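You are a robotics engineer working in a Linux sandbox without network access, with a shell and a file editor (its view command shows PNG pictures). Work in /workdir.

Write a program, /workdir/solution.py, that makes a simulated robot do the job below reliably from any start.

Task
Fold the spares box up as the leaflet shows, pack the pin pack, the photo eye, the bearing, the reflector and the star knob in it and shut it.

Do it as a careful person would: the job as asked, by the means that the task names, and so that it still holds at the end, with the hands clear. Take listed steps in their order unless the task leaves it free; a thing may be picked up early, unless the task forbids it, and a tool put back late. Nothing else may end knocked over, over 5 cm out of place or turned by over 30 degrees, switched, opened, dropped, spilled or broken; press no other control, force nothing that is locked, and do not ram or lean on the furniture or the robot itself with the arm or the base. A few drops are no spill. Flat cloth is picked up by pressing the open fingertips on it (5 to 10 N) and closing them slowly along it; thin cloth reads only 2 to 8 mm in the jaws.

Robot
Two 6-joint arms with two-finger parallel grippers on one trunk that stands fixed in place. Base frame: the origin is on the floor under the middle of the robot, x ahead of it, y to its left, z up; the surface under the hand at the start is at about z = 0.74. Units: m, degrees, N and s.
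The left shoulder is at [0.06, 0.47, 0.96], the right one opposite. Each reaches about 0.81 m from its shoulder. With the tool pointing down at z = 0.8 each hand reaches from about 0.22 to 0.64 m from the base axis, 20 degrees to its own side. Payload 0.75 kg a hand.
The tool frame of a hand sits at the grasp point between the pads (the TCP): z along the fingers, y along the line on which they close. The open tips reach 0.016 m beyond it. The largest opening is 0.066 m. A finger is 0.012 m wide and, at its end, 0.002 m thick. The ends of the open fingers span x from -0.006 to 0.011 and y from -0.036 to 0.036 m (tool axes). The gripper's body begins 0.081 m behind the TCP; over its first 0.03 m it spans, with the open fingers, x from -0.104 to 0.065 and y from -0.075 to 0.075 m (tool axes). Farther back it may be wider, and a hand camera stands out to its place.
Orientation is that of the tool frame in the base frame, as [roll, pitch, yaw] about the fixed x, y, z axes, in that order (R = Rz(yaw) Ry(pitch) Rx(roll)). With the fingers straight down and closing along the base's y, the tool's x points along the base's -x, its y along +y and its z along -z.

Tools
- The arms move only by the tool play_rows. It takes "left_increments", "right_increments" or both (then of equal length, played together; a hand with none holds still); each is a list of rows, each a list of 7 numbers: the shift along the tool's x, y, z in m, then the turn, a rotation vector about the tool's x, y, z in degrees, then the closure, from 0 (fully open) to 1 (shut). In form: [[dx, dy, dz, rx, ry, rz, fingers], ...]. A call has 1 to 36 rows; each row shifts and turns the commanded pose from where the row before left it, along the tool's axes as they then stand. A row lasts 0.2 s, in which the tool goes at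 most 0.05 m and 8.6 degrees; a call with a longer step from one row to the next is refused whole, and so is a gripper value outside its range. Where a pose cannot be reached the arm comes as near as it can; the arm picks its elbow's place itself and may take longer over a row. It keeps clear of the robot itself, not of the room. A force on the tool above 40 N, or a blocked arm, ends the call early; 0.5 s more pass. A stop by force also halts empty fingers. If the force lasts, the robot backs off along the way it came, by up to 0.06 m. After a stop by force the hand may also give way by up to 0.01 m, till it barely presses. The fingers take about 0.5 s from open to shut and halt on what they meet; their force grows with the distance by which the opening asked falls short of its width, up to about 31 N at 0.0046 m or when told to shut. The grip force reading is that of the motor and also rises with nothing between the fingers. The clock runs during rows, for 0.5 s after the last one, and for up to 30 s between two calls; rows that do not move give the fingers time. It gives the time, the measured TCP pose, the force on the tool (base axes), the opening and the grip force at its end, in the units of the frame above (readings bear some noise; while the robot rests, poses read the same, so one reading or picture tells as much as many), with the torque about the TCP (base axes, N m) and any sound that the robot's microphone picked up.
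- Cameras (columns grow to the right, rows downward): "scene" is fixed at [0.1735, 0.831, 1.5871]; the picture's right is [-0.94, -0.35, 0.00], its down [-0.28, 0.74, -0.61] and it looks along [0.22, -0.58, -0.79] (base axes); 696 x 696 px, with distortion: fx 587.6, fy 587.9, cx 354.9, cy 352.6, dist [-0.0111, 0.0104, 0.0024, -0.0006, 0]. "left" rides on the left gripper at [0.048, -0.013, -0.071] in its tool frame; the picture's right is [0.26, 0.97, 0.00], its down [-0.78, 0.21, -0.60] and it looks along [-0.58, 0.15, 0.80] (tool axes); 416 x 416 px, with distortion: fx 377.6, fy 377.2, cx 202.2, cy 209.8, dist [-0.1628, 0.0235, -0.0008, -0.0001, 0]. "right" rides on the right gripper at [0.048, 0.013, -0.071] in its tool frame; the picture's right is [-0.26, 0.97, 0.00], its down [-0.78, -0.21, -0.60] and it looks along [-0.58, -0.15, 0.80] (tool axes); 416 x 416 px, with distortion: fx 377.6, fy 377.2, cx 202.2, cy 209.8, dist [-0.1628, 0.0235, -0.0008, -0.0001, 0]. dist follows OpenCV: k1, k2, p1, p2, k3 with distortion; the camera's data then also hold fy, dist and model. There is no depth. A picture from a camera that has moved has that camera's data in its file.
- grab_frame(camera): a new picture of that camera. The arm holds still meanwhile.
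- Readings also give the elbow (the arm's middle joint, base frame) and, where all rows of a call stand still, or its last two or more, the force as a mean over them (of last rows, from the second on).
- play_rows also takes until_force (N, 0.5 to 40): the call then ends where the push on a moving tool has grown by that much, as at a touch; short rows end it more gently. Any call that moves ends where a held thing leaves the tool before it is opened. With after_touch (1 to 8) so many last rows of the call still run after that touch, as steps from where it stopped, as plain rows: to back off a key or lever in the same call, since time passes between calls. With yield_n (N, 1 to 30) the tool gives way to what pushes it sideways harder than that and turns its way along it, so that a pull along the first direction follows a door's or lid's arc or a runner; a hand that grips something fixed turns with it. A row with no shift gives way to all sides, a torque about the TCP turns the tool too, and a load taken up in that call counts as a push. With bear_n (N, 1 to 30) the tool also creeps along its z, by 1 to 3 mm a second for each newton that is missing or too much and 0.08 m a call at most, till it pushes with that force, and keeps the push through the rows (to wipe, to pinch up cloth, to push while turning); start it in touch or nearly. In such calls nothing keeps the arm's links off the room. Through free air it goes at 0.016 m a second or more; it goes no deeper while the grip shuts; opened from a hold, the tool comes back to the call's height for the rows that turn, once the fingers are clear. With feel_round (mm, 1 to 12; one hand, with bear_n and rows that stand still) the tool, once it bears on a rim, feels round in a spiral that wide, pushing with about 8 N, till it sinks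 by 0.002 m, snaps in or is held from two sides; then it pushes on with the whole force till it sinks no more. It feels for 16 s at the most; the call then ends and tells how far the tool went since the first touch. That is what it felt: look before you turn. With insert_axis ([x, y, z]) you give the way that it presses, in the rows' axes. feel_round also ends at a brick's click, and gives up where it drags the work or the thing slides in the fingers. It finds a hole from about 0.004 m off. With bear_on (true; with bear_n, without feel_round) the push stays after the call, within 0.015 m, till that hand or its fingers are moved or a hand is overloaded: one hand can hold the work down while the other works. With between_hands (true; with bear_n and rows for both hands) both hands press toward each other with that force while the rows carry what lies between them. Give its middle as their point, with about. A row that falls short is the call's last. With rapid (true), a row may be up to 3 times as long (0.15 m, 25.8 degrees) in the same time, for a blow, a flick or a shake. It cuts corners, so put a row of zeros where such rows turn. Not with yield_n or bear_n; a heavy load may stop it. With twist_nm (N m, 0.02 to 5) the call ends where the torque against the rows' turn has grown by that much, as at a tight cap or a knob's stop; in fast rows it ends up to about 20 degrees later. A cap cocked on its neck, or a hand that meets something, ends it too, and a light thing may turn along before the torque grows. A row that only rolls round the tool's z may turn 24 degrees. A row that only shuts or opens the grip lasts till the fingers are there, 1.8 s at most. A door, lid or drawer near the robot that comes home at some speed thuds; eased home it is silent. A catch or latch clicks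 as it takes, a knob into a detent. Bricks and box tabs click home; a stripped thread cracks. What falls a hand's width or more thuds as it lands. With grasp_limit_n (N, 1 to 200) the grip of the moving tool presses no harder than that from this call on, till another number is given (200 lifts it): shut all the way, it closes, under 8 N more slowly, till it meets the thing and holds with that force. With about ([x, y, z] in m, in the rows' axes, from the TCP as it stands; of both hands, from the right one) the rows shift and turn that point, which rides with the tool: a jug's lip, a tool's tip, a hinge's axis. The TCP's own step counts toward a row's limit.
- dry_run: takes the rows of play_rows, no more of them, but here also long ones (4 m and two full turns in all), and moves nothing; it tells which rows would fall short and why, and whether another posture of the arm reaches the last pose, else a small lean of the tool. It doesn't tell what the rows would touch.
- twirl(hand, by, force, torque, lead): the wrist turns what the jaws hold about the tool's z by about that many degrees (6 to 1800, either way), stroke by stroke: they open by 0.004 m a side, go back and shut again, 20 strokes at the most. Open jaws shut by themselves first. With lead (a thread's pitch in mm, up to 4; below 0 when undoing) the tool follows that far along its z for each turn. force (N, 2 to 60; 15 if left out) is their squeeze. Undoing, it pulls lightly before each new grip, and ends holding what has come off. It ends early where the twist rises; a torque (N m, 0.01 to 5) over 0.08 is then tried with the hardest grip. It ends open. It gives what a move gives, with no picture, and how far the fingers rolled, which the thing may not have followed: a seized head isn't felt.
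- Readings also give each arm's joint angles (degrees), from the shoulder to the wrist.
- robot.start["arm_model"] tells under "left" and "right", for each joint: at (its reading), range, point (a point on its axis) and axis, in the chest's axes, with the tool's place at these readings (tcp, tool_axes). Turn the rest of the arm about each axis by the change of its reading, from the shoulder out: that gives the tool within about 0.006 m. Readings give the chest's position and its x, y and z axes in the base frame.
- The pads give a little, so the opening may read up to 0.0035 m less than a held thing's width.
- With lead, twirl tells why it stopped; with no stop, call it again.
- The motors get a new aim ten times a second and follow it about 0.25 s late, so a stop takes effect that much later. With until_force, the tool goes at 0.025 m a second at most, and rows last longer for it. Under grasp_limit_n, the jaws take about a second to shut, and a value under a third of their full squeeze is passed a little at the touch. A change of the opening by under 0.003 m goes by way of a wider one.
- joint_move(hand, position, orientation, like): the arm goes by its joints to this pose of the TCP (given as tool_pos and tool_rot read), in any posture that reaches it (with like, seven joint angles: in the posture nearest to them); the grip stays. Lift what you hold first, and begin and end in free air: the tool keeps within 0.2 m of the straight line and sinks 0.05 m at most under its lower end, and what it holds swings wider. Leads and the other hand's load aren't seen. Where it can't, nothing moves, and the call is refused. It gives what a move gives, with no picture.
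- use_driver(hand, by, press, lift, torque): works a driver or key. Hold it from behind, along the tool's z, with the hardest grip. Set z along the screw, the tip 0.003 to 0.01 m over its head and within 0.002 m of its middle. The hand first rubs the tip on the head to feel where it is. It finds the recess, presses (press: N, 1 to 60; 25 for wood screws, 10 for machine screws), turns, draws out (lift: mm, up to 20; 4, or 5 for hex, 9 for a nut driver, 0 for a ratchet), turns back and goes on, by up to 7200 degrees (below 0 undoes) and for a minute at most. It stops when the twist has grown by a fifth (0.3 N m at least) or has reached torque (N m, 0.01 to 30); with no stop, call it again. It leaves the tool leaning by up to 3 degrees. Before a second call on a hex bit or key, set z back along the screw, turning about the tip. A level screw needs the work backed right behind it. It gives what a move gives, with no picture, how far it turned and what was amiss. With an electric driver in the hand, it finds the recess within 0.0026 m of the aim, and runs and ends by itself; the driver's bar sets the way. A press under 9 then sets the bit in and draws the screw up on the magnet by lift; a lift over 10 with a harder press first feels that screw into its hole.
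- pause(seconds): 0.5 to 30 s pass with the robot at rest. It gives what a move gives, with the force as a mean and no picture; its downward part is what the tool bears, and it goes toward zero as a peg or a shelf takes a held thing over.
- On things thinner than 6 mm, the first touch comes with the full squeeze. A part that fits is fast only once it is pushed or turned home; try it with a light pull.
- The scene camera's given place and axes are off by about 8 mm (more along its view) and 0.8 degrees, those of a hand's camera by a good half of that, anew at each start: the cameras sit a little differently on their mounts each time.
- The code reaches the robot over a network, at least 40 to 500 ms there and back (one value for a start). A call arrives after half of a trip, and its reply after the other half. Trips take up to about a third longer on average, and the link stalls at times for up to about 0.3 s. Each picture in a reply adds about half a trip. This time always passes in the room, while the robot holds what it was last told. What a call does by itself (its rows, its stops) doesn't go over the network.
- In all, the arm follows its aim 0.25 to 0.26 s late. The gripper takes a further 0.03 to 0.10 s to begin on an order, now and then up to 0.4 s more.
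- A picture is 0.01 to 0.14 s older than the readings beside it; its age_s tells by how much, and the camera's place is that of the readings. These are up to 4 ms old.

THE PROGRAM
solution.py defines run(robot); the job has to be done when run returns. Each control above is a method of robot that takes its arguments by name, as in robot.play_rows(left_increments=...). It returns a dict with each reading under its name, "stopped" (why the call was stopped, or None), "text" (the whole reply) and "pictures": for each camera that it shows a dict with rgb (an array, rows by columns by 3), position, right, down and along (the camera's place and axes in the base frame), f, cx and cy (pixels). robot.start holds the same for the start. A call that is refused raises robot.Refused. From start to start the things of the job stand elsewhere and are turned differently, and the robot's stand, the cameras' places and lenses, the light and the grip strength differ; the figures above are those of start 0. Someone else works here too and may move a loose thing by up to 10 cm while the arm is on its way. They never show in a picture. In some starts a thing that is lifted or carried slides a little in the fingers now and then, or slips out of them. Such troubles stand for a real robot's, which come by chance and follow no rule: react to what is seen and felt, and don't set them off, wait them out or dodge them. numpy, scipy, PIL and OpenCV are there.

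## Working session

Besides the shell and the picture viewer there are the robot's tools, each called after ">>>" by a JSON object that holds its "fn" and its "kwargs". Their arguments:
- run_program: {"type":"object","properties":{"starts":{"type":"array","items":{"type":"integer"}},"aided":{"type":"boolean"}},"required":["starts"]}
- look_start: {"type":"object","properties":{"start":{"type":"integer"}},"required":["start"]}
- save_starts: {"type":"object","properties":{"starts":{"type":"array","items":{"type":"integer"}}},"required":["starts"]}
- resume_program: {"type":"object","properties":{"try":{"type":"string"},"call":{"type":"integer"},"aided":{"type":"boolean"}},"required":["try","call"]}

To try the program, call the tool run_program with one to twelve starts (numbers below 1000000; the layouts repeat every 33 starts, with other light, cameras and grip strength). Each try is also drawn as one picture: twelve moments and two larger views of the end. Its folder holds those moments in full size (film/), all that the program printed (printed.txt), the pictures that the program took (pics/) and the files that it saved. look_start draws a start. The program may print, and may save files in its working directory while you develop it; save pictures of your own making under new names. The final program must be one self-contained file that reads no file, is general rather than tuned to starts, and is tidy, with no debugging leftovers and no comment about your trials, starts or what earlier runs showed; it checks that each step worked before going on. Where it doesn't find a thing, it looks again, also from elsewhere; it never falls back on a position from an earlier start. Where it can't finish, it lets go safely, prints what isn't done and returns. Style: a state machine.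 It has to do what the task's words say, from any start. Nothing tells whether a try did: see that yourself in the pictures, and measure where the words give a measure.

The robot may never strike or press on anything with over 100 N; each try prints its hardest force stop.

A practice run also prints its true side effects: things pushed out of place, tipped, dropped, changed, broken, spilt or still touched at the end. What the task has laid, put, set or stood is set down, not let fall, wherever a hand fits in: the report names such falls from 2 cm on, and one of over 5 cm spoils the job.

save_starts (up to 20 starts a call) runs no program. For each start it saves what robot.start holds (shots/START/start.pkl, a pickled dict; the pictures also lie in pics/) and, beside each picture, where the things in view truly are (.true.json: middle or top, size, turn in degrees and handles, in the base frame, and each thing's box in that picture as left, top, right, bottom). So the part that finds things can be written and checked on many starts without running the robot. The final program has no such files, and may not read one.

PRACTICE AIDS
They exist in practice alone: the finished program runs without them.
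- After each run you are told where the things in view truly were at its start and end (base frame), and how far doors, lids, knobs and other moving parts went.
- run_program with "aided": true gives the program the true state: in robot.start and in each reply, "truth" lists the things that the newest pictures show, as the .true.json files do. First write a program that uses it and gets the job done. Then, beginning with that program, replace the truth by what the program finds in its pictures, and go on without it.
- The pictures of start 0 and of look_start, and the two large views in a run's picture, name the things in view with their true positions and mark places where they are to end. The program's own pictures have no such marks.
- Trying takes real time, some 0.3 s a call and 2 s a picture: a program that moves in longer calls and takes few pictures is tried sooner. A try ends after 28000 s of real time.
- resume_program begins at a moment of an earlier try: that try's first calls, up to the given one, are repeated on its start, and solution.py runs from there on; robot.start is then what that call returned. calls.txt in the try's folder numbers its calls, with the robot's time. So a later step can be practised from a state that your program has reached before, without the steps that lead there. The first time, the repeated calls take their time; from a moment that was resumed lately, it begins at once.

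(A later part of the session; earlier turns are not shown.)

```bash
cd /workdir; cat lib/l_job.py
```

```text
# ---------------------------------------------------------------- the job, as a state machine

MOST_TROUBLES = 24
EAR_PEAK = 134
READY_TO_PACK = {**dict.fromkeys(CREASES, 90), 'back': 43, 'lid': 2, 'flap': 45}


class Job(Folder):
    """Each state looks at what is still to do, does one step of it, checks that step and names the next state."""

    # What each state is for, and how often it may come up.
    STATES = {
        'survey': ('finding the box and the parts', 4),
        'calibrate': ('matching the hands to the cameras', 6),
        'make_room': ('moving the parts out of the way', 20),
        'fold_sides': ('folding up the sides', 30),
        'fold_front_ears': ('folding in the front ears', 20),
        'lift_front': ('lifting the front wall', 12),
        'roll_front': ('rolling the front wall in', 6),
        'crease_lid': ('creasing the wings and the flap', 32),
        'fold_back_ears': ('folding in the back ears', 12),
        'raise_back': ('raising the back wall', 10),
        'pack': ('packing the parts', 28),
        'shut': ('shutting the lid', 6),
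    }

    def __init__(self, robot):
        super().__init__(robot)
        self.state, self.visits, self.troubles, self.shaken = 'survey', Counter(), 0, False
        self.calibrated, self.origin = set(), None

    def run(self):
        while self.state:
            self.visits[self.state] += not self.shaken
            if self.visits[self.state] > self.STATES[self.state][1] or self.troubles > MOST_TROUBLES:
                return self.give_up()
            self.step()
        print('The box is folded, packed and shut.')

    def step(self):
        try:
            if self.shaken:
                self.recover()
            else:
                self.state, self.stuck = getattr(self, self.state)(), 0
        except (Trouble, self.robot.Refused) as trouble:
            print(f'Trouble while {self.STATES[self.state][0]}: {trouble}')
            self.troubles, self.stuck, self.shaken = self.troubles + 1, self.stuck + 1, True

    def clear_hands(self):
        """Puts back what is held, lets go of the box and goes to rest."""
        for hand in ('right', 'left'):
            arm = self.arm[hand]
            if arm.load and arm.opening > arm.load.width - 10:
                place, p, R = self.origin
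                self.travel(hand, p + 25 * Z, R)
                self.set_down(hand, place, p, R)
            arm.load = None
            self.withdraw(hand)
        self.rest('right', 'left')

    def recover(self):
        self.clear_hands()
        if self.box_found:
            self.take_stock()
        self.shaken = False

    def give_up(self):
        states = list(self.STATES)
        print('Not done: ' + ', '.join(self.STATES[state][0] for state in states[states.index(self.state):]) + '.')
        for _ in range(3):
            try:
                return self.clear_hands()
            except (Trouble, self.robot.Refused) as trouble:
                print(f'Trouble while letting go: {trouble}')

    def take_stock(self):
        """With the arms at rest: finds the box and the parts anew, and the table's edges while the blank is untouched."""
        view, before = self.picture('scene'), self.box
        self.find_box(view)
        if not self.visits['make_room']:
            self.table = Table(view)
        for part in self.parts:
            if part.packed:
                part.p, part.yaw = self.box.at(*before.local(part.p)), part.yaw + self.box.yaw - before.yaw
        self.find_parts(view)

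    # ---- where the box is worked on

    def stand(self, fold=None):
        """The box squared up before the robot, where both arms reach it and its wings lie on the table."""
        x = max(self.table.near + 134, 388)
        return Box(vec(x, 15 - 0.6 * (x - 388), 0), np.eye(3), {**self.box.fold, **(fold or {})})

    def sweep_of(self, *boxes):
        """The outline of the table that the box covers on its way through these places."""
        return hull_of(np.concatenate([np.r_[box_cloud(box), [box.at(0, -195 if box.fold['front'] < 60 else -100)]] for box in boxes]))

    def shift_one(self, parts, *boxes):
        """Moves one of the parts out of the box's way to its stand through these places, if need be from hand to hand."""
        way, later = self.sweep_of(self.box, *boxes, self.stand({'side-': 85, 'side+': 85})), self.stand(READY_TO_PACK)
        for part in parts:
            if self.shift(part, way, later, 'right', 'right') or self.shift(part, way, later, 'left', 'left'):
                return
            if all(grip.hand == 'left' for grip in self.grips(part)) and self.shift(part, self.sweep_of(self.box), self.box, 'left', 'right'):
                return
        raise Trouble(f'there is no way to move the {parts[0].name}')

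    def clear_way(self, *boxes):
        """Moves one part that lies in the box's way through these places, if any does; tells whether one did."""
        self.hunt_parts()
        way = self.sweep_of(self.box, *boxes)
        in_the_way = [part for part in self.parts if not part.packed and outside(way, part.points()).min() < 14]
        if in_the_way:
            self.shift_one(in_the_way, *boxes)
        return bool(in_the_way)

    def bring(self, goal):
        for hand in HANDS:
            self.let_go(hand)
        if self.clear_way(goal):
            return
        if max(self.box.fold['side-'], self.box.fold['side+']) > 60:
            self.carry(goal)
        else:
            self.drag(goal.p)

    def in_place(self):
        """Tells whether the box is at its stand; if not, takes a step to bring it there."""
        x, y, _ = self.box.p - self.stand().p
        if -34 < x < 20 and abs(y) < 25 and abs(self.box.yaw) < 6:
            return True
        self.bring(self.stand())
        return False

    # ---- the states

    def survey(self):
        self.rest(*HANDS)
        self.take_stock()
        return 'calibrate'

    def calibrate(self):
        """Each hand camera sees the blank from three postures, which tells how far that arm's readings are off."""
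        hand = next(hand for hand in HANDS if hand not in self.calibrated)
        self.rest(OTHER[hand])
        target = min((self.box.at(0, y) for y in (-70, 200)), key=lambda p: p[1] if hand == 'right' else 0)
        options, used = self.viewpoints(hand, target, (230, 300, 380, 460, 540)), []
        for _ in range(min(5, len(options))):
            choice = max(options, key=lambda o: -o[0] / 4 + (min(np.linalg.norm(o[2] - wrist) for wrist in used) if used
                                                            else -abs(o[2][0]) - abs(o[2][2])))
            options = [option for option in options if option is not choice]
            self.travel(hand, *choice[1], WIDEST)
            if self.sight_box(hand):
                used.append(choice[2])
            if len(used) == 3:
                break
        else:
            raise Trouble(f'the {hand} camera does not see the box well')
        self.calibrated.add(hand)
        if len(self.calibrated) < len(HANDS):
            return 'calibrate'
        self.rest(hand)
        self.take_stock()
        return 'make_room'

    def make_room(self):
        """Working the sides draws the blank to and fro, so it needs some room."""
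        shifted = [Box(self.box.at(x, 0), self.box.R) for x in (-30, 20)]
        return 'make_room' if self.clear_way(*shifted) else 'fold_sides'

    def fold_sides(self):
        """The nearer side comes first, as working the farther one draws the blank towards the table's edge."""
        least = 85 if self.visits['fold_sides'] < 18 else 80
        sides = sorted((name for name in ('side-', 'side+') if self.box.fold[name] < least), key=lambda name: self.box.on(name, *PANELS[name][1])[0])
        if not sides:
            return 'fold_front_ears'
        for name in sorted(sides, key=lambda name: self.box.fold[name] < 5):
            margin, crease = self.plan_crease('left', name, self.box)
            if margin > (2 if crease.fold < 5 else 0):
                self.work(crease)
                return 'fold_sides'
        turning = max(self.box.fold['side-'], self.box.fold['side+']) > 60
        places = [Box(vec(max(self.table.near + 150, 388), y, 0), np.eye(3) if turning else self.box.R, self.box.fold)
                  for y in sorted(range(20, 381, 60), key=lambda y: abs(y - self.box.p[1]))]
        self.bring(max(places, key=lambda box: min(8, max(self.plan_crease('left', name, box)[0] for name in sides))))
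        return 'fold_sides'

    def fold_front_ears(self):
        """They are left short of square, so that they spring against the front wall and stay clear of the inner wall."""
        ears = [name for name in ('front ear-', 'front ear+') if self.box.fold[name] < 0.43 * EAR_PEAK]
        if not ears:
            return 'lift_front'
        if self.in_place():
            self.hold('left', 25, 35, 21)
            self.sweep('right', ears[0], EAR_PEAK)
        return 'fold_front_ears'

    def lift_front(self):
        """The inner wall is lifted a little, so that a finger can get under it."""
        crease = self.plan_crease('right', 'inner', self.box)[1]
        if crease.fold + self.box.fold['front'] > 7:
            return 'roll_front'
        if self.in_place():
            self.let_go('left')
            self.work(crease)
        return 'lift_front'

    def roll_front(self):
        if self.in_place():
            self.hold('left', 25, 35, 21)
            clicked = self.roll()
            if clicked and self.box.fold['front'] > 82:
                self.let_go('left')
                return 'crease_lid'
        return 'roll_front'

    def crease_lid(self):
        """The wings are bent well past square to clear the sides; the flap stays springy, as its spring holds the lid shut."""
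        names = [name for name, least in (('wing-', 93), ('wing+', 93), ('flap', 38)) if self.box.fold[name] < least]
        if not names:
            return 'fold_back_ears'
        margin, crease = self.plan_crease('left', names[0], self.box)
        if margin > 0:
            self.work(crease, 105 if names[0] == 'flap' else 135)
        else:
            self.bring(self.stand())
        return 'crease_lid'

    def fold_back_ears(self):
        ears = [name for name in ('back ear-', 'back ear+') if self.box.fold[name] < 88]
        if not ears:
            return 'raise_back'
        if self.in_place():
            self.hold('right', -8, 30, 18)
            self.sweep('left', ears[0], 176)
        return 'fold_back_ears'

    def raise_back(self):
        fold = self.box.fold
        if fold['back'] > 32:
            self.let_go('right')
            return 'pack'
        if self.in_place():
            self.hold('right', -8, 30, 18)
            if fold['back'] + 0.77 * fold['lid'] < 8:
                self.lift_lid()
            else:
                self.push_up()
        return 'raise_back'

    def astray(self, part):
        """Tells whether a part is still to be packed, or lies so far off its berth that it is in the way."""
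        if not part.packed:
            return True
        x, y, _ = self.box.local(part.points()).T
        return bool(np.abs(x).max() > 73 or y.min() < -64 or y.max() > 68 or abs(self.box.local(part.p)[0] - part.berth[0]) > 8)

    def pack(self):
        self.hunt_parts()
        parts = list(filter(self.astray, self.parts))
        if not parts:
            return 'shut'
        if self.in_place():
            for part in parts:
                if plan := self.packing_plan(part):
                    self.stow(part, *plan)
                    break
            else:
                self.shift_one(parts)
        return 'pack'

    def shut(self):
        if self.box.fold['lid'] < 86 and self.in_place():
            self.lean_lid()
            self.tuck()
            self.rest('left')
        self.wait(8)
        self.look('right', 'scene', shift=6, enough=0.4)
        if self.box.fold['lid'] + self.box.fold['back'] < 175:
            return 'shut'
        self.rest(*HANDS)
        return None


def run(robot):
    Job(robot).run()
```

```bash
cd /workdir; cat lib/k_folder.py
```

```text
# ---------------------------------------------------------------- the folds

PIN_FORCE = 20.0


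def profile(box, tip, lean, gap, finger=1, push=None, pitch=0):
    """A waypoint in the box's middle plane: the rear (1) or front (-1) fingertip at (y, z), the tips leaning to the rear."""
    middle = np.array(tip) - finger * gap / 2 * vec(cos(lean), sin(lean))
    return to(box.at(0, *middle), box.R @ tool(0, lean, 90) @ rot(pitch * Y), gap, None if push is None else box.R @ vec(0, *push))


def on_outside(name, distance, off=0, **fold):
    """(y, z) in the box's axes of a point on the outer face of the lid or its flap, at a distance from their crease."""
    return Box(np.zeros(3), np.eye(3), fold).on(name, 0, PANELS[name][1][1] + distance, -CARD / 2 - off)[1:]


class Folder(Handler):
    """The strokes that fold the box."""

    # ---- flaps that lie on the table

    def plan_crease(self, hand, name, box):
        """The best way to work a crease on a box standing so, with its margin."""
        cloud, plans = self.obstacles(box=False), []
        for along, pitch in product((0, -30, 30) if 'side' in name else (0,), (0,) if name == 'inner' else (0, 10, -10, 20, -20)):
            crease = Crease(box, hand, name, along, pitch)
            inside = crease.stance(42)
            poses = [crease.inner(-inside, z, -2, WIDEST) for z in (3, 75)] + [crease.inner(-35, 3, roll, 50) for roll in (14, 28, 42)]
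            support = self.table.margin(crease.point(WIDEST - inside, 0)) - 3
            plans.append((min(support, self.ease(hand, poses, cloud)) - abs(pitch) / 20 - abs(along) / 60, crease))
        return max(plans, key=lambda plan: plan[0])

    def work(self, crease, peak=135):
        """Works a crease once more, and looks how far it then stays folded."""
        hand, arm = crease.hand, self.arm[crease.hand]
        p, R = crease.inner(-crease.stance(42), 75, 0, WIDEST)[:2]
        if np.linalg.norm(arm.p - p) > 40 or np.linalg.norm(rotvec(arm.R.T @ R)) > 20:
            self.rest(OTHER[hand])
            self.travel(hand, p, R, WIDEST)
            self.look(hand, shift=4)
            crease.follow(self.box)
        flatten = peak >= 135 and crease.fold > (58 if 'side' in crease.name else 48)
        inside, roll = crease.stance(crease.length + 4 if flatten else 42), 0 if flatten else -1.7 if crease.fold < 5 else -1
        self.move(**{hand: [crease.inner(-inside, crease.length * sin(min(crease.fold, 90)) + 12, roll, WIDEST)]}, free=True)
        self.look(hand)
        crease.follow(self.box)
        self.move(**{hand: [crease.inner(-inside, 6, roll, WIDEST)]})
        self.move(**{hand: [crease.inner(-inside, CARD, roll, WIDEST), to(push=-PIN_FORCE * Z)]}, stride=4)
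        pinned, fold = self.inner_finger(crease), crease.fold
        try:
            if flatten:
                self.flatten(crease, inside)
            else:
                self.doubt(crease.name, *((10, 0, 24) if fold < 5 else (42, 28, 56, fold, 70) if fold < 31 else
                                          (0.53 * peak, 0.42 * peak, 0.64 * peak, fold)))
                self.stroke(crease, inside, self.ground_outer_finger(crease, inside, roll), peak)
        except Stopped:
            pass
        self.belief.expect_box(self.box.p + 0.7 * (self.inner_finger(crease) - pinned) * heading(crease.heading))
        self.unpin(crease)
        self.look(hand, 'scene', shift=9)

    def inner_finger(self, crease):
        arm = self.arm[crease.hand]
        p, R = arm.pose
        return (p - crease.origin) @ heading(crease.heading) - arm.opening / 2 * abs(R[:, 1] @ heading(crease.heading))

    def ground_outer_finger(self, crease, inside, roll):
        """Rolls the pinned hand till its torque tells that the outer fingertip just clears the table."""
        def tipping():
            return self.arm[crease.hand].torque @ heading(crease.heading + 90)
        while crease.fold < 3 and tipping() > 0.1 and roll > -6:
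            roll -= 0.7
            self.move(**{crease.hand: [crease.inner(-inside, CARD, roll, WIDEST)]})
        while tipping() < 0.4 and roll < 2:
            roll += 0.4
            self.move(**{crease.hand: [crease.inner(-inside, CARD, roll, WIDEST)]})
        return roll

    def stroke(self, crease, inside, roll, peak):
        """The outer finger takes the flap by its edge and lifts it as the hand rolls about the inner finger."""
        hand, fold = crease.hand, crease.fold
        fresh = fold < 5
        end = roll + (42 if crease.name == 'inner' else 27) * crease.length / 63 if fresh else 42
        rolls, width, grip = np.linspace(roll, end, 9)[1:], crease.contact(inside, fold, roll)[0], 16.5 if fresh else 11
        if fold < 31:
            gap = crease.contact(inside, crease.rolling(inside, fold, roll, rolls)[-1], end)[0] - 10
            self.move(**{hand: [crease.inner(-inside, CARD, roll, width, gap), to(), to()]}, grip=grip)
            inside += np.clip(self.arm[hand].opening + 1.5 - width, -3, 3)
            path = [crease.inner(-inside, CARD, r, crease.contact(inside, f, r)[0] - 1.5, gap, crease.force(min(3, (r + 3) / 4), PIN_FORCE))
                    for f, r in zip(crease.rolling(inside, fold, roll, rolls), rolls)]
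        else:
            widths = [crease.contact(inside, np.interp(r, [roll, end], [fold + 10, peak]), r)[0] for r in rolls]
            path = [crease.inner(-inside, CARD, roll, width - 2, width - 6), to(), to()]
            path += [crease.inner(-inside, CARD, r, w, w - 2, crease.force(3, PIN_FORCE)) for w, r in zip(widths, rolls)]
        self.move(**{hand: path}, turn=1.5 if fresh else 2.7, grip=grip)
        if fresh:
            self.wait(3)

    def flatten(self, crease, inside):
        """Bends a flap that already stands right over towards its parent, and keeps it so for a moment.

        A side cannot go as far as a wing, as its ears then meet the walls and splay.
        """
        def way(fold, roll, push):
            return crease.inner(-inside, CARD, roll, min(WIDEST, crease.contact(inside, fold, roll)[0]), None, push)
        start, side = min(crease.fold, 95), 'side' in crease.name
        self.doubt(crease.name, *((87, 97, 76) if side else (98, 85, 110)), crease.fold)
        for ear in ('front ear', 'back ear') * side:
            self.doubt(ear + crease.name[-1], -14, -32, 0)
        path = [way(f, np.interp(f, [start, 115, 150, 172], [0, 40, 40, 15]), crease.force(np.interp(f, [start, 100, 135, 160], [0, 4, 4, 0]), PIN_FORCE))
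                for f in np.linspace(start, 161 if side else 172, 15)]
        self.move(**{crease.hand: path}, turn=3, grip=25)
        self.wait(8 if side else 1)
        self.move(**{crease.hand: [way(f, r, -PIN_FORCE * Z) for f, r in ((140, 28), (110, 20), (85, 5))]})

    def unpin(self, crease):
        """Rolls the hand upright about the inner finger as the jaws open, and lifts it."""
        arm = self.arm[crease.hand]
        u, width = self.inner_finger(crease), arm.opening
        roll = np.degrees(np.arcsin(arm.R[:, 2] @ heading(crease.heading)))
        push = -min(0.45 * PIN_FORCE, np.linalg.norm(arm.push)) * Z
        self.move(**{crease.hand: [crease.inner(u, CARD, roll, width, arm.gap, push)]})
        arm.gap = width
        path = [crease.inner(u, CARD, roll * (1 - t), width + (WIDEST - width) * t)
                for t in np.linspace(0, 1, max(3, int((WIDEST - width) / 6)))[1:]]
        self.move(**{crease.hand: path + [to(), to(push=0), crease.inner(u, 75, 0, WIDEST)]}, turn=5, free=True)

    # ---- ears and walls

    def sweep(self, hand, name, peak):
        """Sweeps an ear round with one finger while the other backs up the side; for the sharpest fold they then squeeze."""
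        sign, end = 1 if name.endswith('+') else -1, 1 if name.startswith('back') else -1
        radius, level = 37, 24

        def axes():
            return self.box.R @ tool(-90 * end, 25, -90 * end)

        def way(fold, outer=95, off=0):
            x, y = 89.5 - radius * sin(fold) + (10 + off) * cos(fold), 76 + radius * cos(fold) + (10 + off) * sin(fold)
            outer = max(outer, x)
            return to(self.box.at(sign * (x + outer) / 2, end * y, level), axes(), outer - x)
        self.travel(hand, way(min(self.box.fold[name], 85))[0] + 55 * Z, axes(), WIDEST)
        self.look(hand, shift=2)
        start = min(self.box.fold[name], 85)
        p, R, gap, _ = way(start, off=7 if start > 20 else 13)
        self.move(**{hand: [to(p + 45 * Z, R, gap), to(), to(), to(p)]}, stride=10, free=True, grip=200)
        if self.arm[hand].pose[0][2] > level + 6:
            self.doubt(name, start, start - 20, start + 20)
            raise Trouble(f'the fingers came down on the {name[:-1]}')
        self.doubt(name, *(0.55 * peak + vec(0, -15, 15, -35)), start)
        path = [way(f, np.interp(f, [110, 150], [95, 91])) for f in np.linspace(start, min(peak, 150), 16)]
        if peak > 150:
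            self.move(**{hand: path + [to(self.box.at(sign * 85.5, end * (78 - radius), level), gap=0), to(), to()]}, stride=8)
            self.wait(4)
            self.move(**{hand: [to(gap=22), to(), to()]})
        else:
            self.move(**{hand: path + [to(), way(100)]}, stride=8)
        overlook = self.aimed(hand, self.box.at(sign * 50, end * 85, 25), 190, self.box.yaw - 90 * end, 55)
        self.move(**{hand: [to(self.arm[hand].p + 48 * Z), to(*overlook, WIDEST)]}, stride=15, free=True)
        self.look(hand, 'scene')

    def roll(self):
        """The right hand scoops the front wall up, rolls the inner wall over and in, and presses its tabs home."""
        arm = self.arm['right']
        from_flat = ((104, 1, 36), (90, 1, 36), (85, 7, 36), (80, 14, 38), (77, 25, 40), (77, 37, 40), (77, 50, 37), (77, 63, 32), (77, 76, 26), (77, 88, 20))
        from_half_way = ((104, 5, 42), (42, 16, 42), (38, 40, 42), (38, 65, 40), (38, 86, 35), (58, 86, 22))
        arc = from_flat if self.box.fold['front'] < 22 else from_half_way

        def scoop():
            return [profile(self.box, (-79 - r * cos(a), CARD / 2 + r * sin(a)), lean, 0) for r, a, lean in arc]

        def astride(y, z, lean, outer, push=(0, 0)):
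            return profile(self.box, (y, z), lean, (y - outer) / cos(lean), push=push)
        self.travel('right', scoop()[0][0] + 60 * Z, scoop()[0][1], WIDEST)
        self.look('right', shift=2)
        self.move(right=[to(gap=0), to(), to(scoop()[0][0] + 10 * Z), scoop()[0]], stride=10, free=True, grip=200)
        self.doubt('front', 89, 60, 45, 30, 15, 0)
        self.doubt('top', 80, 60, 45, 30, 15, 0)
        self.doubt('inner', 99, 70, 55, 40, 25, 10)
        self.move(right=scoop()[1:], stride=8, turn=4, grip=200)
        for stage in ([(-90, 60, 20, -90), (-78, 58, 20, -78, (5, 0)), (-67, 55, 20, -94, (6, -7)), (-64, 48, 15, -94, (2, -12))],
                      [(-61, 42, 10, -88, (0, -11))], [(-54, 34, 5, -88, (0, -7)), (-47, 25, 0, -87, (0, -5))],
                      [(-47, 14, 0, -85, (0, -2)), (-50, 7, 0, -83)]):
            self.move(right=[astride(*way) for way in stage], stride=4, turn=4)
            if stage[-1][1] == 42 and arm.pose[0][2] + arm.opening / 2 * sin(10) > 46:
                raise Trouble('the inner wall does not go down')
        self.move(right=[astride(-57, 6, 0, -82), astride(-62, 6, 0, -81), to(gap=0), to(), to()], stride=4)
        clicks = self.clicks
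        for force in (6, 12, 18):
            self.move(right=[to(self.box.at(0, -74, 6), push=force * Z), to(), to()])
            if arm.opening < 10:
                break
        for force in (10, 20, 27):
            if self.clicks < clicks + 2:
                self.move(right=[to(push=-force * Z), to(), to()])
        overlook = self.aimed('right', self.box.at(0, -85, 35), 200, self.box.yaw + 30, 55)
        self.move(right=[to(push=0), to(gap=40), to(), to(), to(self.box.at(0, -74, 85), gap=WIDEST), to(*overlook)], stride=15, free=True)
        self.look('right', 'scene')
        return self.clicks > clicks

    def lift_lid(self):
        """The left hand pinches the flap and lifts the lid by it, so that a finger can get under the lid afterwards."""
        def way(angle, out=22):
            box, flap = self.box, max(self.box.fold['flap'], 42)
            return to(box.but({'back': 0.65 * angle, 'lid': 0.35 * angle, 'flap': flap}).on('flap', 0, 272.5 + out),
                      box.R @ tool(0, 90 - angle - flap, -90))
        self.travel('left', *way(0, 72)[:2], 44)
        self.look('left')
        self.move(left=[to(*way(0, 60)[:2], 34), way(0)], stride=10, free=True)
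        self.move(left=[to(gap=0), to(), to()], grip=200)
        if not 0.7 < self.arm['left'].opening < 6:
            raise Trouble('the flap is not in the fingers')
        path = [way(a) for a in (*np.linspace(0, 55, 10), 44, 33, 22)] + [to(gap=34), to(), to(), way(22, 75), to(gap=WIDEST)]
        self.doubt('back', 13, 25, 0, 37)
        self.doubt('lid', 0, 12)
        self.move(left=path, stride=15, free=True)
        self.look('left', 'scene')

    def push_up(self):
        """The left hand slides under the lid and pushes the back wall upright for a moment."""
        box, start = self.box, max(20, self.box.fold['back'] + self.box.fold['lid'] - 10)
        path = [profile(box, on_outside('lid', np.interp(t, [30, 90], [120, 50]), np.interp(t, [20, 65], [22, 0]),
                                        back=0.85 * t, lid=0.15 * t), -50, 0) for t in np.linspace(start, 107, 12)]
        self.travel('left', box.at(0, 315, 50), path[0][1], 0)
        self.move(left=[to(box.at(0, 305, 10)), to(box.at(0, 255, 12))], stride=12, free=True)
        self.doubt('back', 43, 55, 30, 67, 15)
        self.doubt('lid', 2, 14, 28)
        self.move(left=path, stride=15)
        self.wait(5)
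        self.move(left=path[:1:-1] + [to(path[2][0] + box.R @ vec(0, 110, 10))], free=True)
        self.rest('left')
        self.look('scene', 'right')

    def lean_lid(self):
        """With the right hand as a stop before the box, the left one leans the lid over and stays astride its crease."""
        box = self.box

        def way(t):
            back = min(0.85 * t, 90)
            tip = on_outside('lid', np.interp(t, [40, 95], [120, 57]), np.interp(t, [20, 65], [22, 0]), back=back, lid=t - back)
            return profile(self.box, tip, -np.interp(t, [105, 140], [50, 42]), np.interp(t, [80, 110], [0, 64]), -1,
                           np.interp(t, [60, 105], [0, 6]) * vec(-sin(t), cos(t)))
        self.rest('left')
        self.travel('right', box.at(0, -105, 90), box.R @ tool(0, 40, 90), WIDEST)
        self.look('right', 'scene', shift=4)
        self.move(right=[to(gap=0), to()] + [profile(self.box, (y, 36), 40, 0) for y in (-95, -82)], stride=10, free=True, grip=200)
        self.travel('left', way(35)[0] + box.R @ vec(0, 85, 0), way(35)[1], 0)
        self.doubt('back', 90, 75, 60, 45)
        self.doubt('lid', 52, 38, 66, 20, 5)
        self.move(left=[way(t) for t in np.linspace(35, 142, 16)], stride=15)
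        self.insist('left', 1.5, 12, 2)

    def tuck(self):
        """The right hand takes lid and flap between its fingers, bends the flap under and leads it in behind the front wall."""
        def astride(front, rear, push=None):
            span = np.subtract(rear, front)
            return profile(self.box, front, bearing(span), np.linalg.norm(span), -1, push, -15)

        def way(lid, flap, push=None, off=0):
            front = on_outside('flap', 27, off, back=90, lid=lid, flap=flap)
            return astride(front, on_outside('lid', np.clip(50 - front[0], 112, 136), off, back=90, lid=lid), push)

        def low(y, z, lid, push=None):
            return astride((y, z), on_outside('lid', 112, back=90, lid=lid), push)
        over = way(56, self.box.fold['flap'])
        self.move(right=[to(self.box.at(0, -125, 45)), to(self.box.at(0, -125, 175), over[1], 50), to(over[0] + 55 * Z)], free=True)
        self.look('right', 'scene', enough=0.35)
        flap = self.box.fold['flap']
        self.doubt('lid', 93, 60, 45, 75, 30)
        self.doubt('flap', 86, 65, 50)
        self.doubt('back', 88, 55, 70, 42)
        self.move(right=[way(56, flap, off=10)] + [way(lid, flap, (0, -2)) for lid in (56, 62, 68)], stride=8)
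        self.insist('right', 1.5, 6, 1)
        self.move(left=[to(push=-1.5 * self.box.R[:, 1]), to()])
        self.move(right=[way(68, flap + t * (112 - flap), (4 * t, -3)) for t in np.linspace(0, 1, 8)], stride=5)
        self.insist('right', 2, 9, 1)
        self.move(right=[way(73, 108), low(-64.5, 55, 77.5), low(-67, 55, 80)], stride=4)
        self.move(right=[low(-78, 56, 84, (0, -4)), to(), to()], stride=4)
        self.move(right=[low(-90, 52, 91, (0, -8)), to(), to()], stride=4)
        self.wait(10)
        self.move(right=[to(push=0), to(self.arm['right'].p + 70 * Z)], stride=10, free=True)
        self.move(left=[to(push=0), to(self.arm['left'].p + self.box.R @ vec(0, 50, 50))], stride=10, free=True)
```

```bash
cd /workdir; cat lib/i_bench.py lib/f_fold.py
```

```text
# ---------------------------------------------------------------- knowing where things are, and getting about among them

AMPLE = 12.0


class Bench(Rig):
    """The robot at its table: it keeps track of the box and the parts, and moves the hands clear of them."""

    def __init__(self, robot):
        super().__init__(robot)
        view = self.belief.adopt(View('scene', robot.start['pictures']['scene']))
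        self.table, self.parts, self.box_found = Table(view), spare_parts(), False
        self.home = {hand: self.rest_pose(hand, view.p) for hand in HANDS}
        self.unsure, self.stuck = {}, 0
        self.belief.expect_box(vec(400, 250, 0), 0)

    @property
    def box(self):
        return self.belief.box

    # ---- getting about

    @staticmethod
    def rest_pose(hand, eye):
        """A pose beside the shoulder in which the arm hides least of the table from the scene camera."""
        spots = Raster((230, -350), (650, 650), 50).points.reshape(-1, 3)
        sight = spots[:, None] + (eye - spots)[:, None] * np.arange(100, 620, 25)[:, None] / eye[2]

        def cost(pose):
            joints, _, p, _ = chain(hand, inverse(hand, *pose))
            near = [distance_to_line(sight, a, b) < radius for a, b, radius in
                    ((joints[1], joints[2], 50), (joints[2], joints[3], 45), (joints[3], p, 95))]
            return np.any(near, 0).any(1).sum() + np.linalg.norm(p - vec(400, 100, 0)) / 100
        ways = [-MIRROR[hand] * a for a in range(-90, 136, 15)]
        return min(((SHOULDER[hand] + 260 * heading(a) + 5 * Z, tool(a)) for a in ways), key=cost)

    def obstacles(self, hand=None, box=True, without=None):
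        """Points on all that a hand must keep clear of; with a hand named, on the other arm too."""
        clouds = [self.table.leaflet] + ([self.arm[OTHER[hand]].cloud()] if hand else [vec(2000, 0, 0)[None]])
        clouds += [part.points() for part in self.parts if part.p is not None and part is not without]
        if box and self.box_found:
            cloud = box_cloud(self.box)
            clouds.append(cloud[cloud[:, 2] > 8])
        return np.concatenate(clouds)

    def ease(self, hand, poses, cloud, gap=WIDEST, load=None):
        """The least margin, in degrees of joint travel or millimetres of clearance, of some poses; at most AMPLE."""
        least = min([AMPLE] + [room(hand, *pose[:2]) for pose in poses])
        if least < 0:
            return least - AMPLE
        blocks = hand_blocks(gap) if load is None else np.r_[hand_blocks(gap), [load.block]]
        return min([least] + [clearance(hand, *pose[:2], blocks, cloud) for pose in poses])

    def travel(self, hand, p, R, gap=None, height=80.0):
        """Through free air: up, across by the joints and down again, as low as the things in the way allow."""
        arm, cloud, routes = self.arm[hand], self.obstacles(hand), []
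        for rise, draw in product((0, 30, 70, 130), (0, 120)):
            ends = [raised(hand, at, axes, height + rise) for at, axes in ((arm.p, arm.R), (p, R))]
            if min(room(hand, *end) for end in ends) < 0:
                continue
            first, last = (inverse(hand, *end) for end in ends)
            route = []
            for t in np.linspace(0, 1, int(np.abs(last - first).max() / 7) + 2):
                at, axes = forward(hand, first + (last - first) * t)
                at = at + draw * sin(180 * t) * unit((SHOULDER[hand] - at) * (1, 1, 0))
                route.append(raised(hand, at, axes, min(ends[0][0][2], ends[1][0][2])))
            spare = [clearance(hand, *pose, hand_blocks(max(arm.gap, gap or 0)) if arm.load is None else
                               np.r_[hand_blocks(arm.opening), [arm.load.block]], cloud)
                     if room(hand, *pose) > 0 else -100 for pose in route]
            routes.append((min(spare), route))
            if min(spare) > 8:
                break
        if not routes:
            raise Trouble(f'the {hand} hand has no way to {p.round()}')
        route = max(routes, key=lambda r: r[0])[1]
        self.move(**{hand: [to(*route[0]), to(gap=gap, push=0)] + [to(*pose) for pose in route[1:]] + [to(p, R)]},
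                  stride=40, turn=8, free=True)

    def rest(self, *hands):
        for hand in hands:
            if np.linalg.norm(self.arm[hand].p - self.home[hand][0]) > 30:
                self.travel(hand, *self.home[hand], WIDEST, 120)

    def withdraw(self, hand):
        """Stops pushing, loosens the grip and draws the fingers back and up."""
        arm = self.arm[hand]
        if arm.p[2] > 190:
            return
        gap = min(WIDEST, arm.opening + 12) if arm.opening > 1 else 0
        self.move(**{hand: [to(push=0), to(gap=gap), to(), to()]})
        p = arm.p - 35 * arm.R[:, 2]
        self.move(**{hand: [to(p), to(*raised(hand, p, arm.R, p[2] + 45))]}, stride=15, free=True)

    # ---- looking

    def doubt(self, name, *angles):
        """Notes that a crease is being worked: the next look tries these angles for it, the likeliest first."""
        self.unsure[name] = angles
        self.belief.expect_fold(name, angles[0], 7)

    def best_fit(self, prior, views, widest=40):
        """Fits the box; tries other angles for the creases being worked, and for any panel that is not where it was."""
        def retry(name, angle):
            trial = prior.copy()
            for other in {name, *unsure}:
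                trial.expect_fold(other, angle if other == name else best.box.fold[other], 7)
            return trial.fit(views, widest)
        best, unsure = prior.copy().fit(views, widest), set(self.unsure)
        for name, angles in self.unsure.items():
            for angle in angles[1:]:
                if best.agreement(name) < 0.7:
                    best = max(best, retry(name, angle), key=lambda belief: belief.merit)
        for name in CREASES:
            panel, worked = NAMES.index(name), name in self.unsure
            if best.agreement() > 0.45 and (best.agreement(name) < 0.6 if worked else best.missed[panel] > max(8, best.matched[panel])):
                trial = retry(name, best.scan(views, name))
                if trial.merit > best.merit + 8 and (worked or trial.matched[panel] > max(8, 1.5 * trial.missed[panel])):
                    best = trial
                    unsure.add(name)
        return best

    def believe(self, belief, views):
        self.belief, self.unsure = belief, {}
        for view in views:
            belief.place(view)

    def look(self, *cameras, shift=2.5, enough=0.5):
        """Fits the box to new pictures, and gives the first of them."""
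        views = [self.picture(camera) for camera in cameras]
        self.belief.expect_box(shift=shift, turn=shift / 2.5)
        self.belief.loosen_folds(1.0)
        best = self.best_fit(self.belief, views)
        if best.agreement() < enough and 'scene' not in cameras:
            views.append(self.picture('scene'))
            best = self.best_fit(self.belief, views)
        if best.agreement() < enough:
            raise Trouble('the box is not as it was')
        self.believe(best, views)
        return views[0]

    def find_box(self, view):
        """Searches a whole scene picture for the box."""
        trials = []
        for box in search_box(view, self.box, range(-180, 180, 4))[:3]:
            trial = self.belief.copy()
            trial.expect_box(box.p, box.yaw, 60, 5)
            trial.loosen_folds(2.0)
            trials.append(self.best_fit(trial, [view], 14))
            if trials[-1].agreement() > 0.65:
                break
        best = max(trials, key=lambda belief: belief.merit, default=None)
        if best is None or best.agreement() < 0.45:
            raise Trouble('the box is not to be seen')
        self.believe(best, [view])
        self.box_found = True

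    def sight_box(self, hand):
        """Fits the box to a hand's picture, however far off that hand's readings may be; tells whether that worked."""
        view, trial = self.picture(hand), self.belief.copy()
        for box in search_box(view, trial.box, trial.box.yaw + np.arange(-9, 10, 3))[:1]:
            trial.take_in(view, box)
        if trial.fit([view], 20).agreement() < 0.65 or trial.matched.sum() < 60:
            return False
        self.believe(trial, [view])
        self.arm[hand].settle()
        return True

    def viewpoints(self, hand, target, distances):
        """Free poses from which the hand camera sees a spot: distance, pose and wrist angles."""
        cloud, azimuth, found = self.obstacles(hand), bearing(target - SHOULDER[hand]), []
        for distance, swing, elevation, spin in product(distances, (0, -30, 30, -60, 60), (60, 45, 33), (0, -40, 40, -80, 80)):
            p, R = self.aimed(hand, target, distance, azimuth + swing, elevation, spin)
            if 240 < p[0] < 540 and p[2] > 85 and -R[2, 2] > cos(40) and self.ease(hand, [(p, R)], cloud) > 10:
                wrist = inverse(hand, p, R)[3:]
                if abs(wrist[2]) < 100:
                    found.append((distance, (p, R), wrist))
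        return found

    def find_parts(self, view):
        """Looks all over the table in a picture for the parts that are neither packed nor out of its sight."""
        def in_sight(points):
            uv = view.project(points)
            return view.inside(uv, 8) & (sample(cv2.dilate(view.arms, disc(8)), uv) < 0.5)

        def allowed(points):
            leaflet = np.interp(points[..., 1], *self.table.front.T[1::-1], left=1e3, right=1e3) if len(self.table.front) else 1e3
            return (self.table.margin(points) > 0) & (points[..., 0] < np.minimum(leaflet, 760)) & in_sight(points)
        for part in self.parts:
            if part.packed or (part.p is not None and (not in_sight(part.points()).all() or part.spot(view, 20))):
                continue
            likeness, p, yaw = part.find(view, vec(450, 80, 0), 560, allowed)
            if likeness > (0.5 if part.p is None else 0.6):
                part.p, part.yaw = p, yaw

    def seek(self, part, hand):
        """Looks for a part from farther off, all round where it was."""
        for _, pose, _ in sorted(self.viewpoints(hand, part.p, (260, 330)), key=lambda option: -option[1][0][2])[:4:3]:
            self.travel(hand, *pose, WIDEST)
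            if part.spot(self.picture(hand), 130):
                part.packed = part.packed and np.abs(self.box.local(part.p)).max() < 85
                return
        part.p, part.packed = None, False
        raise Trouble(f'the {part.name} is not where it was')

    def hunt_parts(self):
        """Looks over the table with both hand cameras till every part has been seen."""
        for hand, x, y in (('right', 420, -200), ('right', 420, 0), ('left', 480, 200), ('right', 580, -150), ('left', 420, 450)):
            if all(part.p is not None for part in self.parts):
                return
            self.rest(OTHER[hand])
            options = self.viewpoints(hand, vec(x, y, 0), (330, 400))
            if options:
                self.travel(hand, *max(options, key=lambda o: o[1][0][2])[1], WIDEST)
                self.find_parts(self.picture(hand))
        if any(part.p is None for part in self.parts):
            raise Trouble('a part is not to be found')


# ---------------------------------------------------------------- folding a flap that lies on the table, with one hand

class Crease:
    """The upright plane across a crease whose parent panel lies on the table: u points outwards, z up.

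    The inner finger stands on the parent and the outer finger works the flap. Roll swings the tips outwards.
    """

    def __init__(self, box, hand, name, along, pitch):
        self.hand, self.name, self.along, self.pitch = hand, name, along, pitch
        self.follow(box)
        facing = bearing(self.origin - SHOULDER[hand])
        self.side = 1 if abs(wrap(self.heading - 90 - facing)) < 90 else -1

    def follow(self, box):
        """Takes place and fold from the box. The inner wall and the narrow wall top before it count as one flap."""
        parent, at, out, _ = PANELS['top' if self.name == 'inner' else self.name]
        self.length = (np.subtract(PANELS[self.name][3], at) @ out).max()
        self.fold = box.fold['top'] + 0.87 * box.fold['inner'] if self.name == 'inner' else box.fold[self.name]
        self.origin = box.on(parent, *(at + self.along * vec(-out[1], out[0]))) * (1, 1, 0)
        self.heading = bearing(box.R @ vec(*out, 0))

    def point(self, u, z):
        return self.origin + u * heading(self.heading) + z * Z

    def axes(self, roll):
        return tool(self.heading - 90 * self.side, roll, self.heading) @ rot(self.pitch * max(0, roll) / 42 * Y)

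    def force(self, inwards, down):
        return -inwards * heading(self.heading) - down * Z

    def inner(self, u, z, roll, width, gap=None, push=None):
        """The waypoint that puts the inner finger's tip at (u, z)."""
        tip = self.point(u + width / 2 * cos(roll), z + width / 2 * sin(roll))
        return to(tip, self.axes(roll), width if gap is None else gap, push)

    def skin(self, fold):
        """(u, z) of the edge of the flap's outer face."""
        return vec(self.length * cos(fold) + CARD / 2 * sin(fold), CARD / 2 + self.length * sin(fold) - CARD / 2 * cos(fold))

    def stance(self, most):
        """How far inside the crease the inner finger can stand with the outer one just clear of the flap."""
        return min(WIDEST - 2.5 - self.skin(max(self.fold, 0))[0], most)

    def contact(self, inside, fold, roll):
        """The gap at which the outer finger meets the flap, and how far above its tip the flap's edge then is."""
        u, z = self.skin(fold) + (inside, -CARD)
        width, depth = u * cos(roll) + z * sin(roll), z * cos(roll) - u * sin(roll)
        if fold - roll > 90:
            width = (inside * sin(fold) + CARD / 2) / sin(fold - roll)
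        return width, depth

    def rolling(self, inside, fold, roll, rolls):
        """The folds that the flap passes when its edge sticks to the rolling outer finger."""
        folds = np.arange(0.0, 135, 0.25)
        depth = self.contact(inside, fold, roll)[1]
        return [folds[np.argmin([abs(self.contact(inside, f, r)[1] - depth) for f in folds])] for r in rolls]
```

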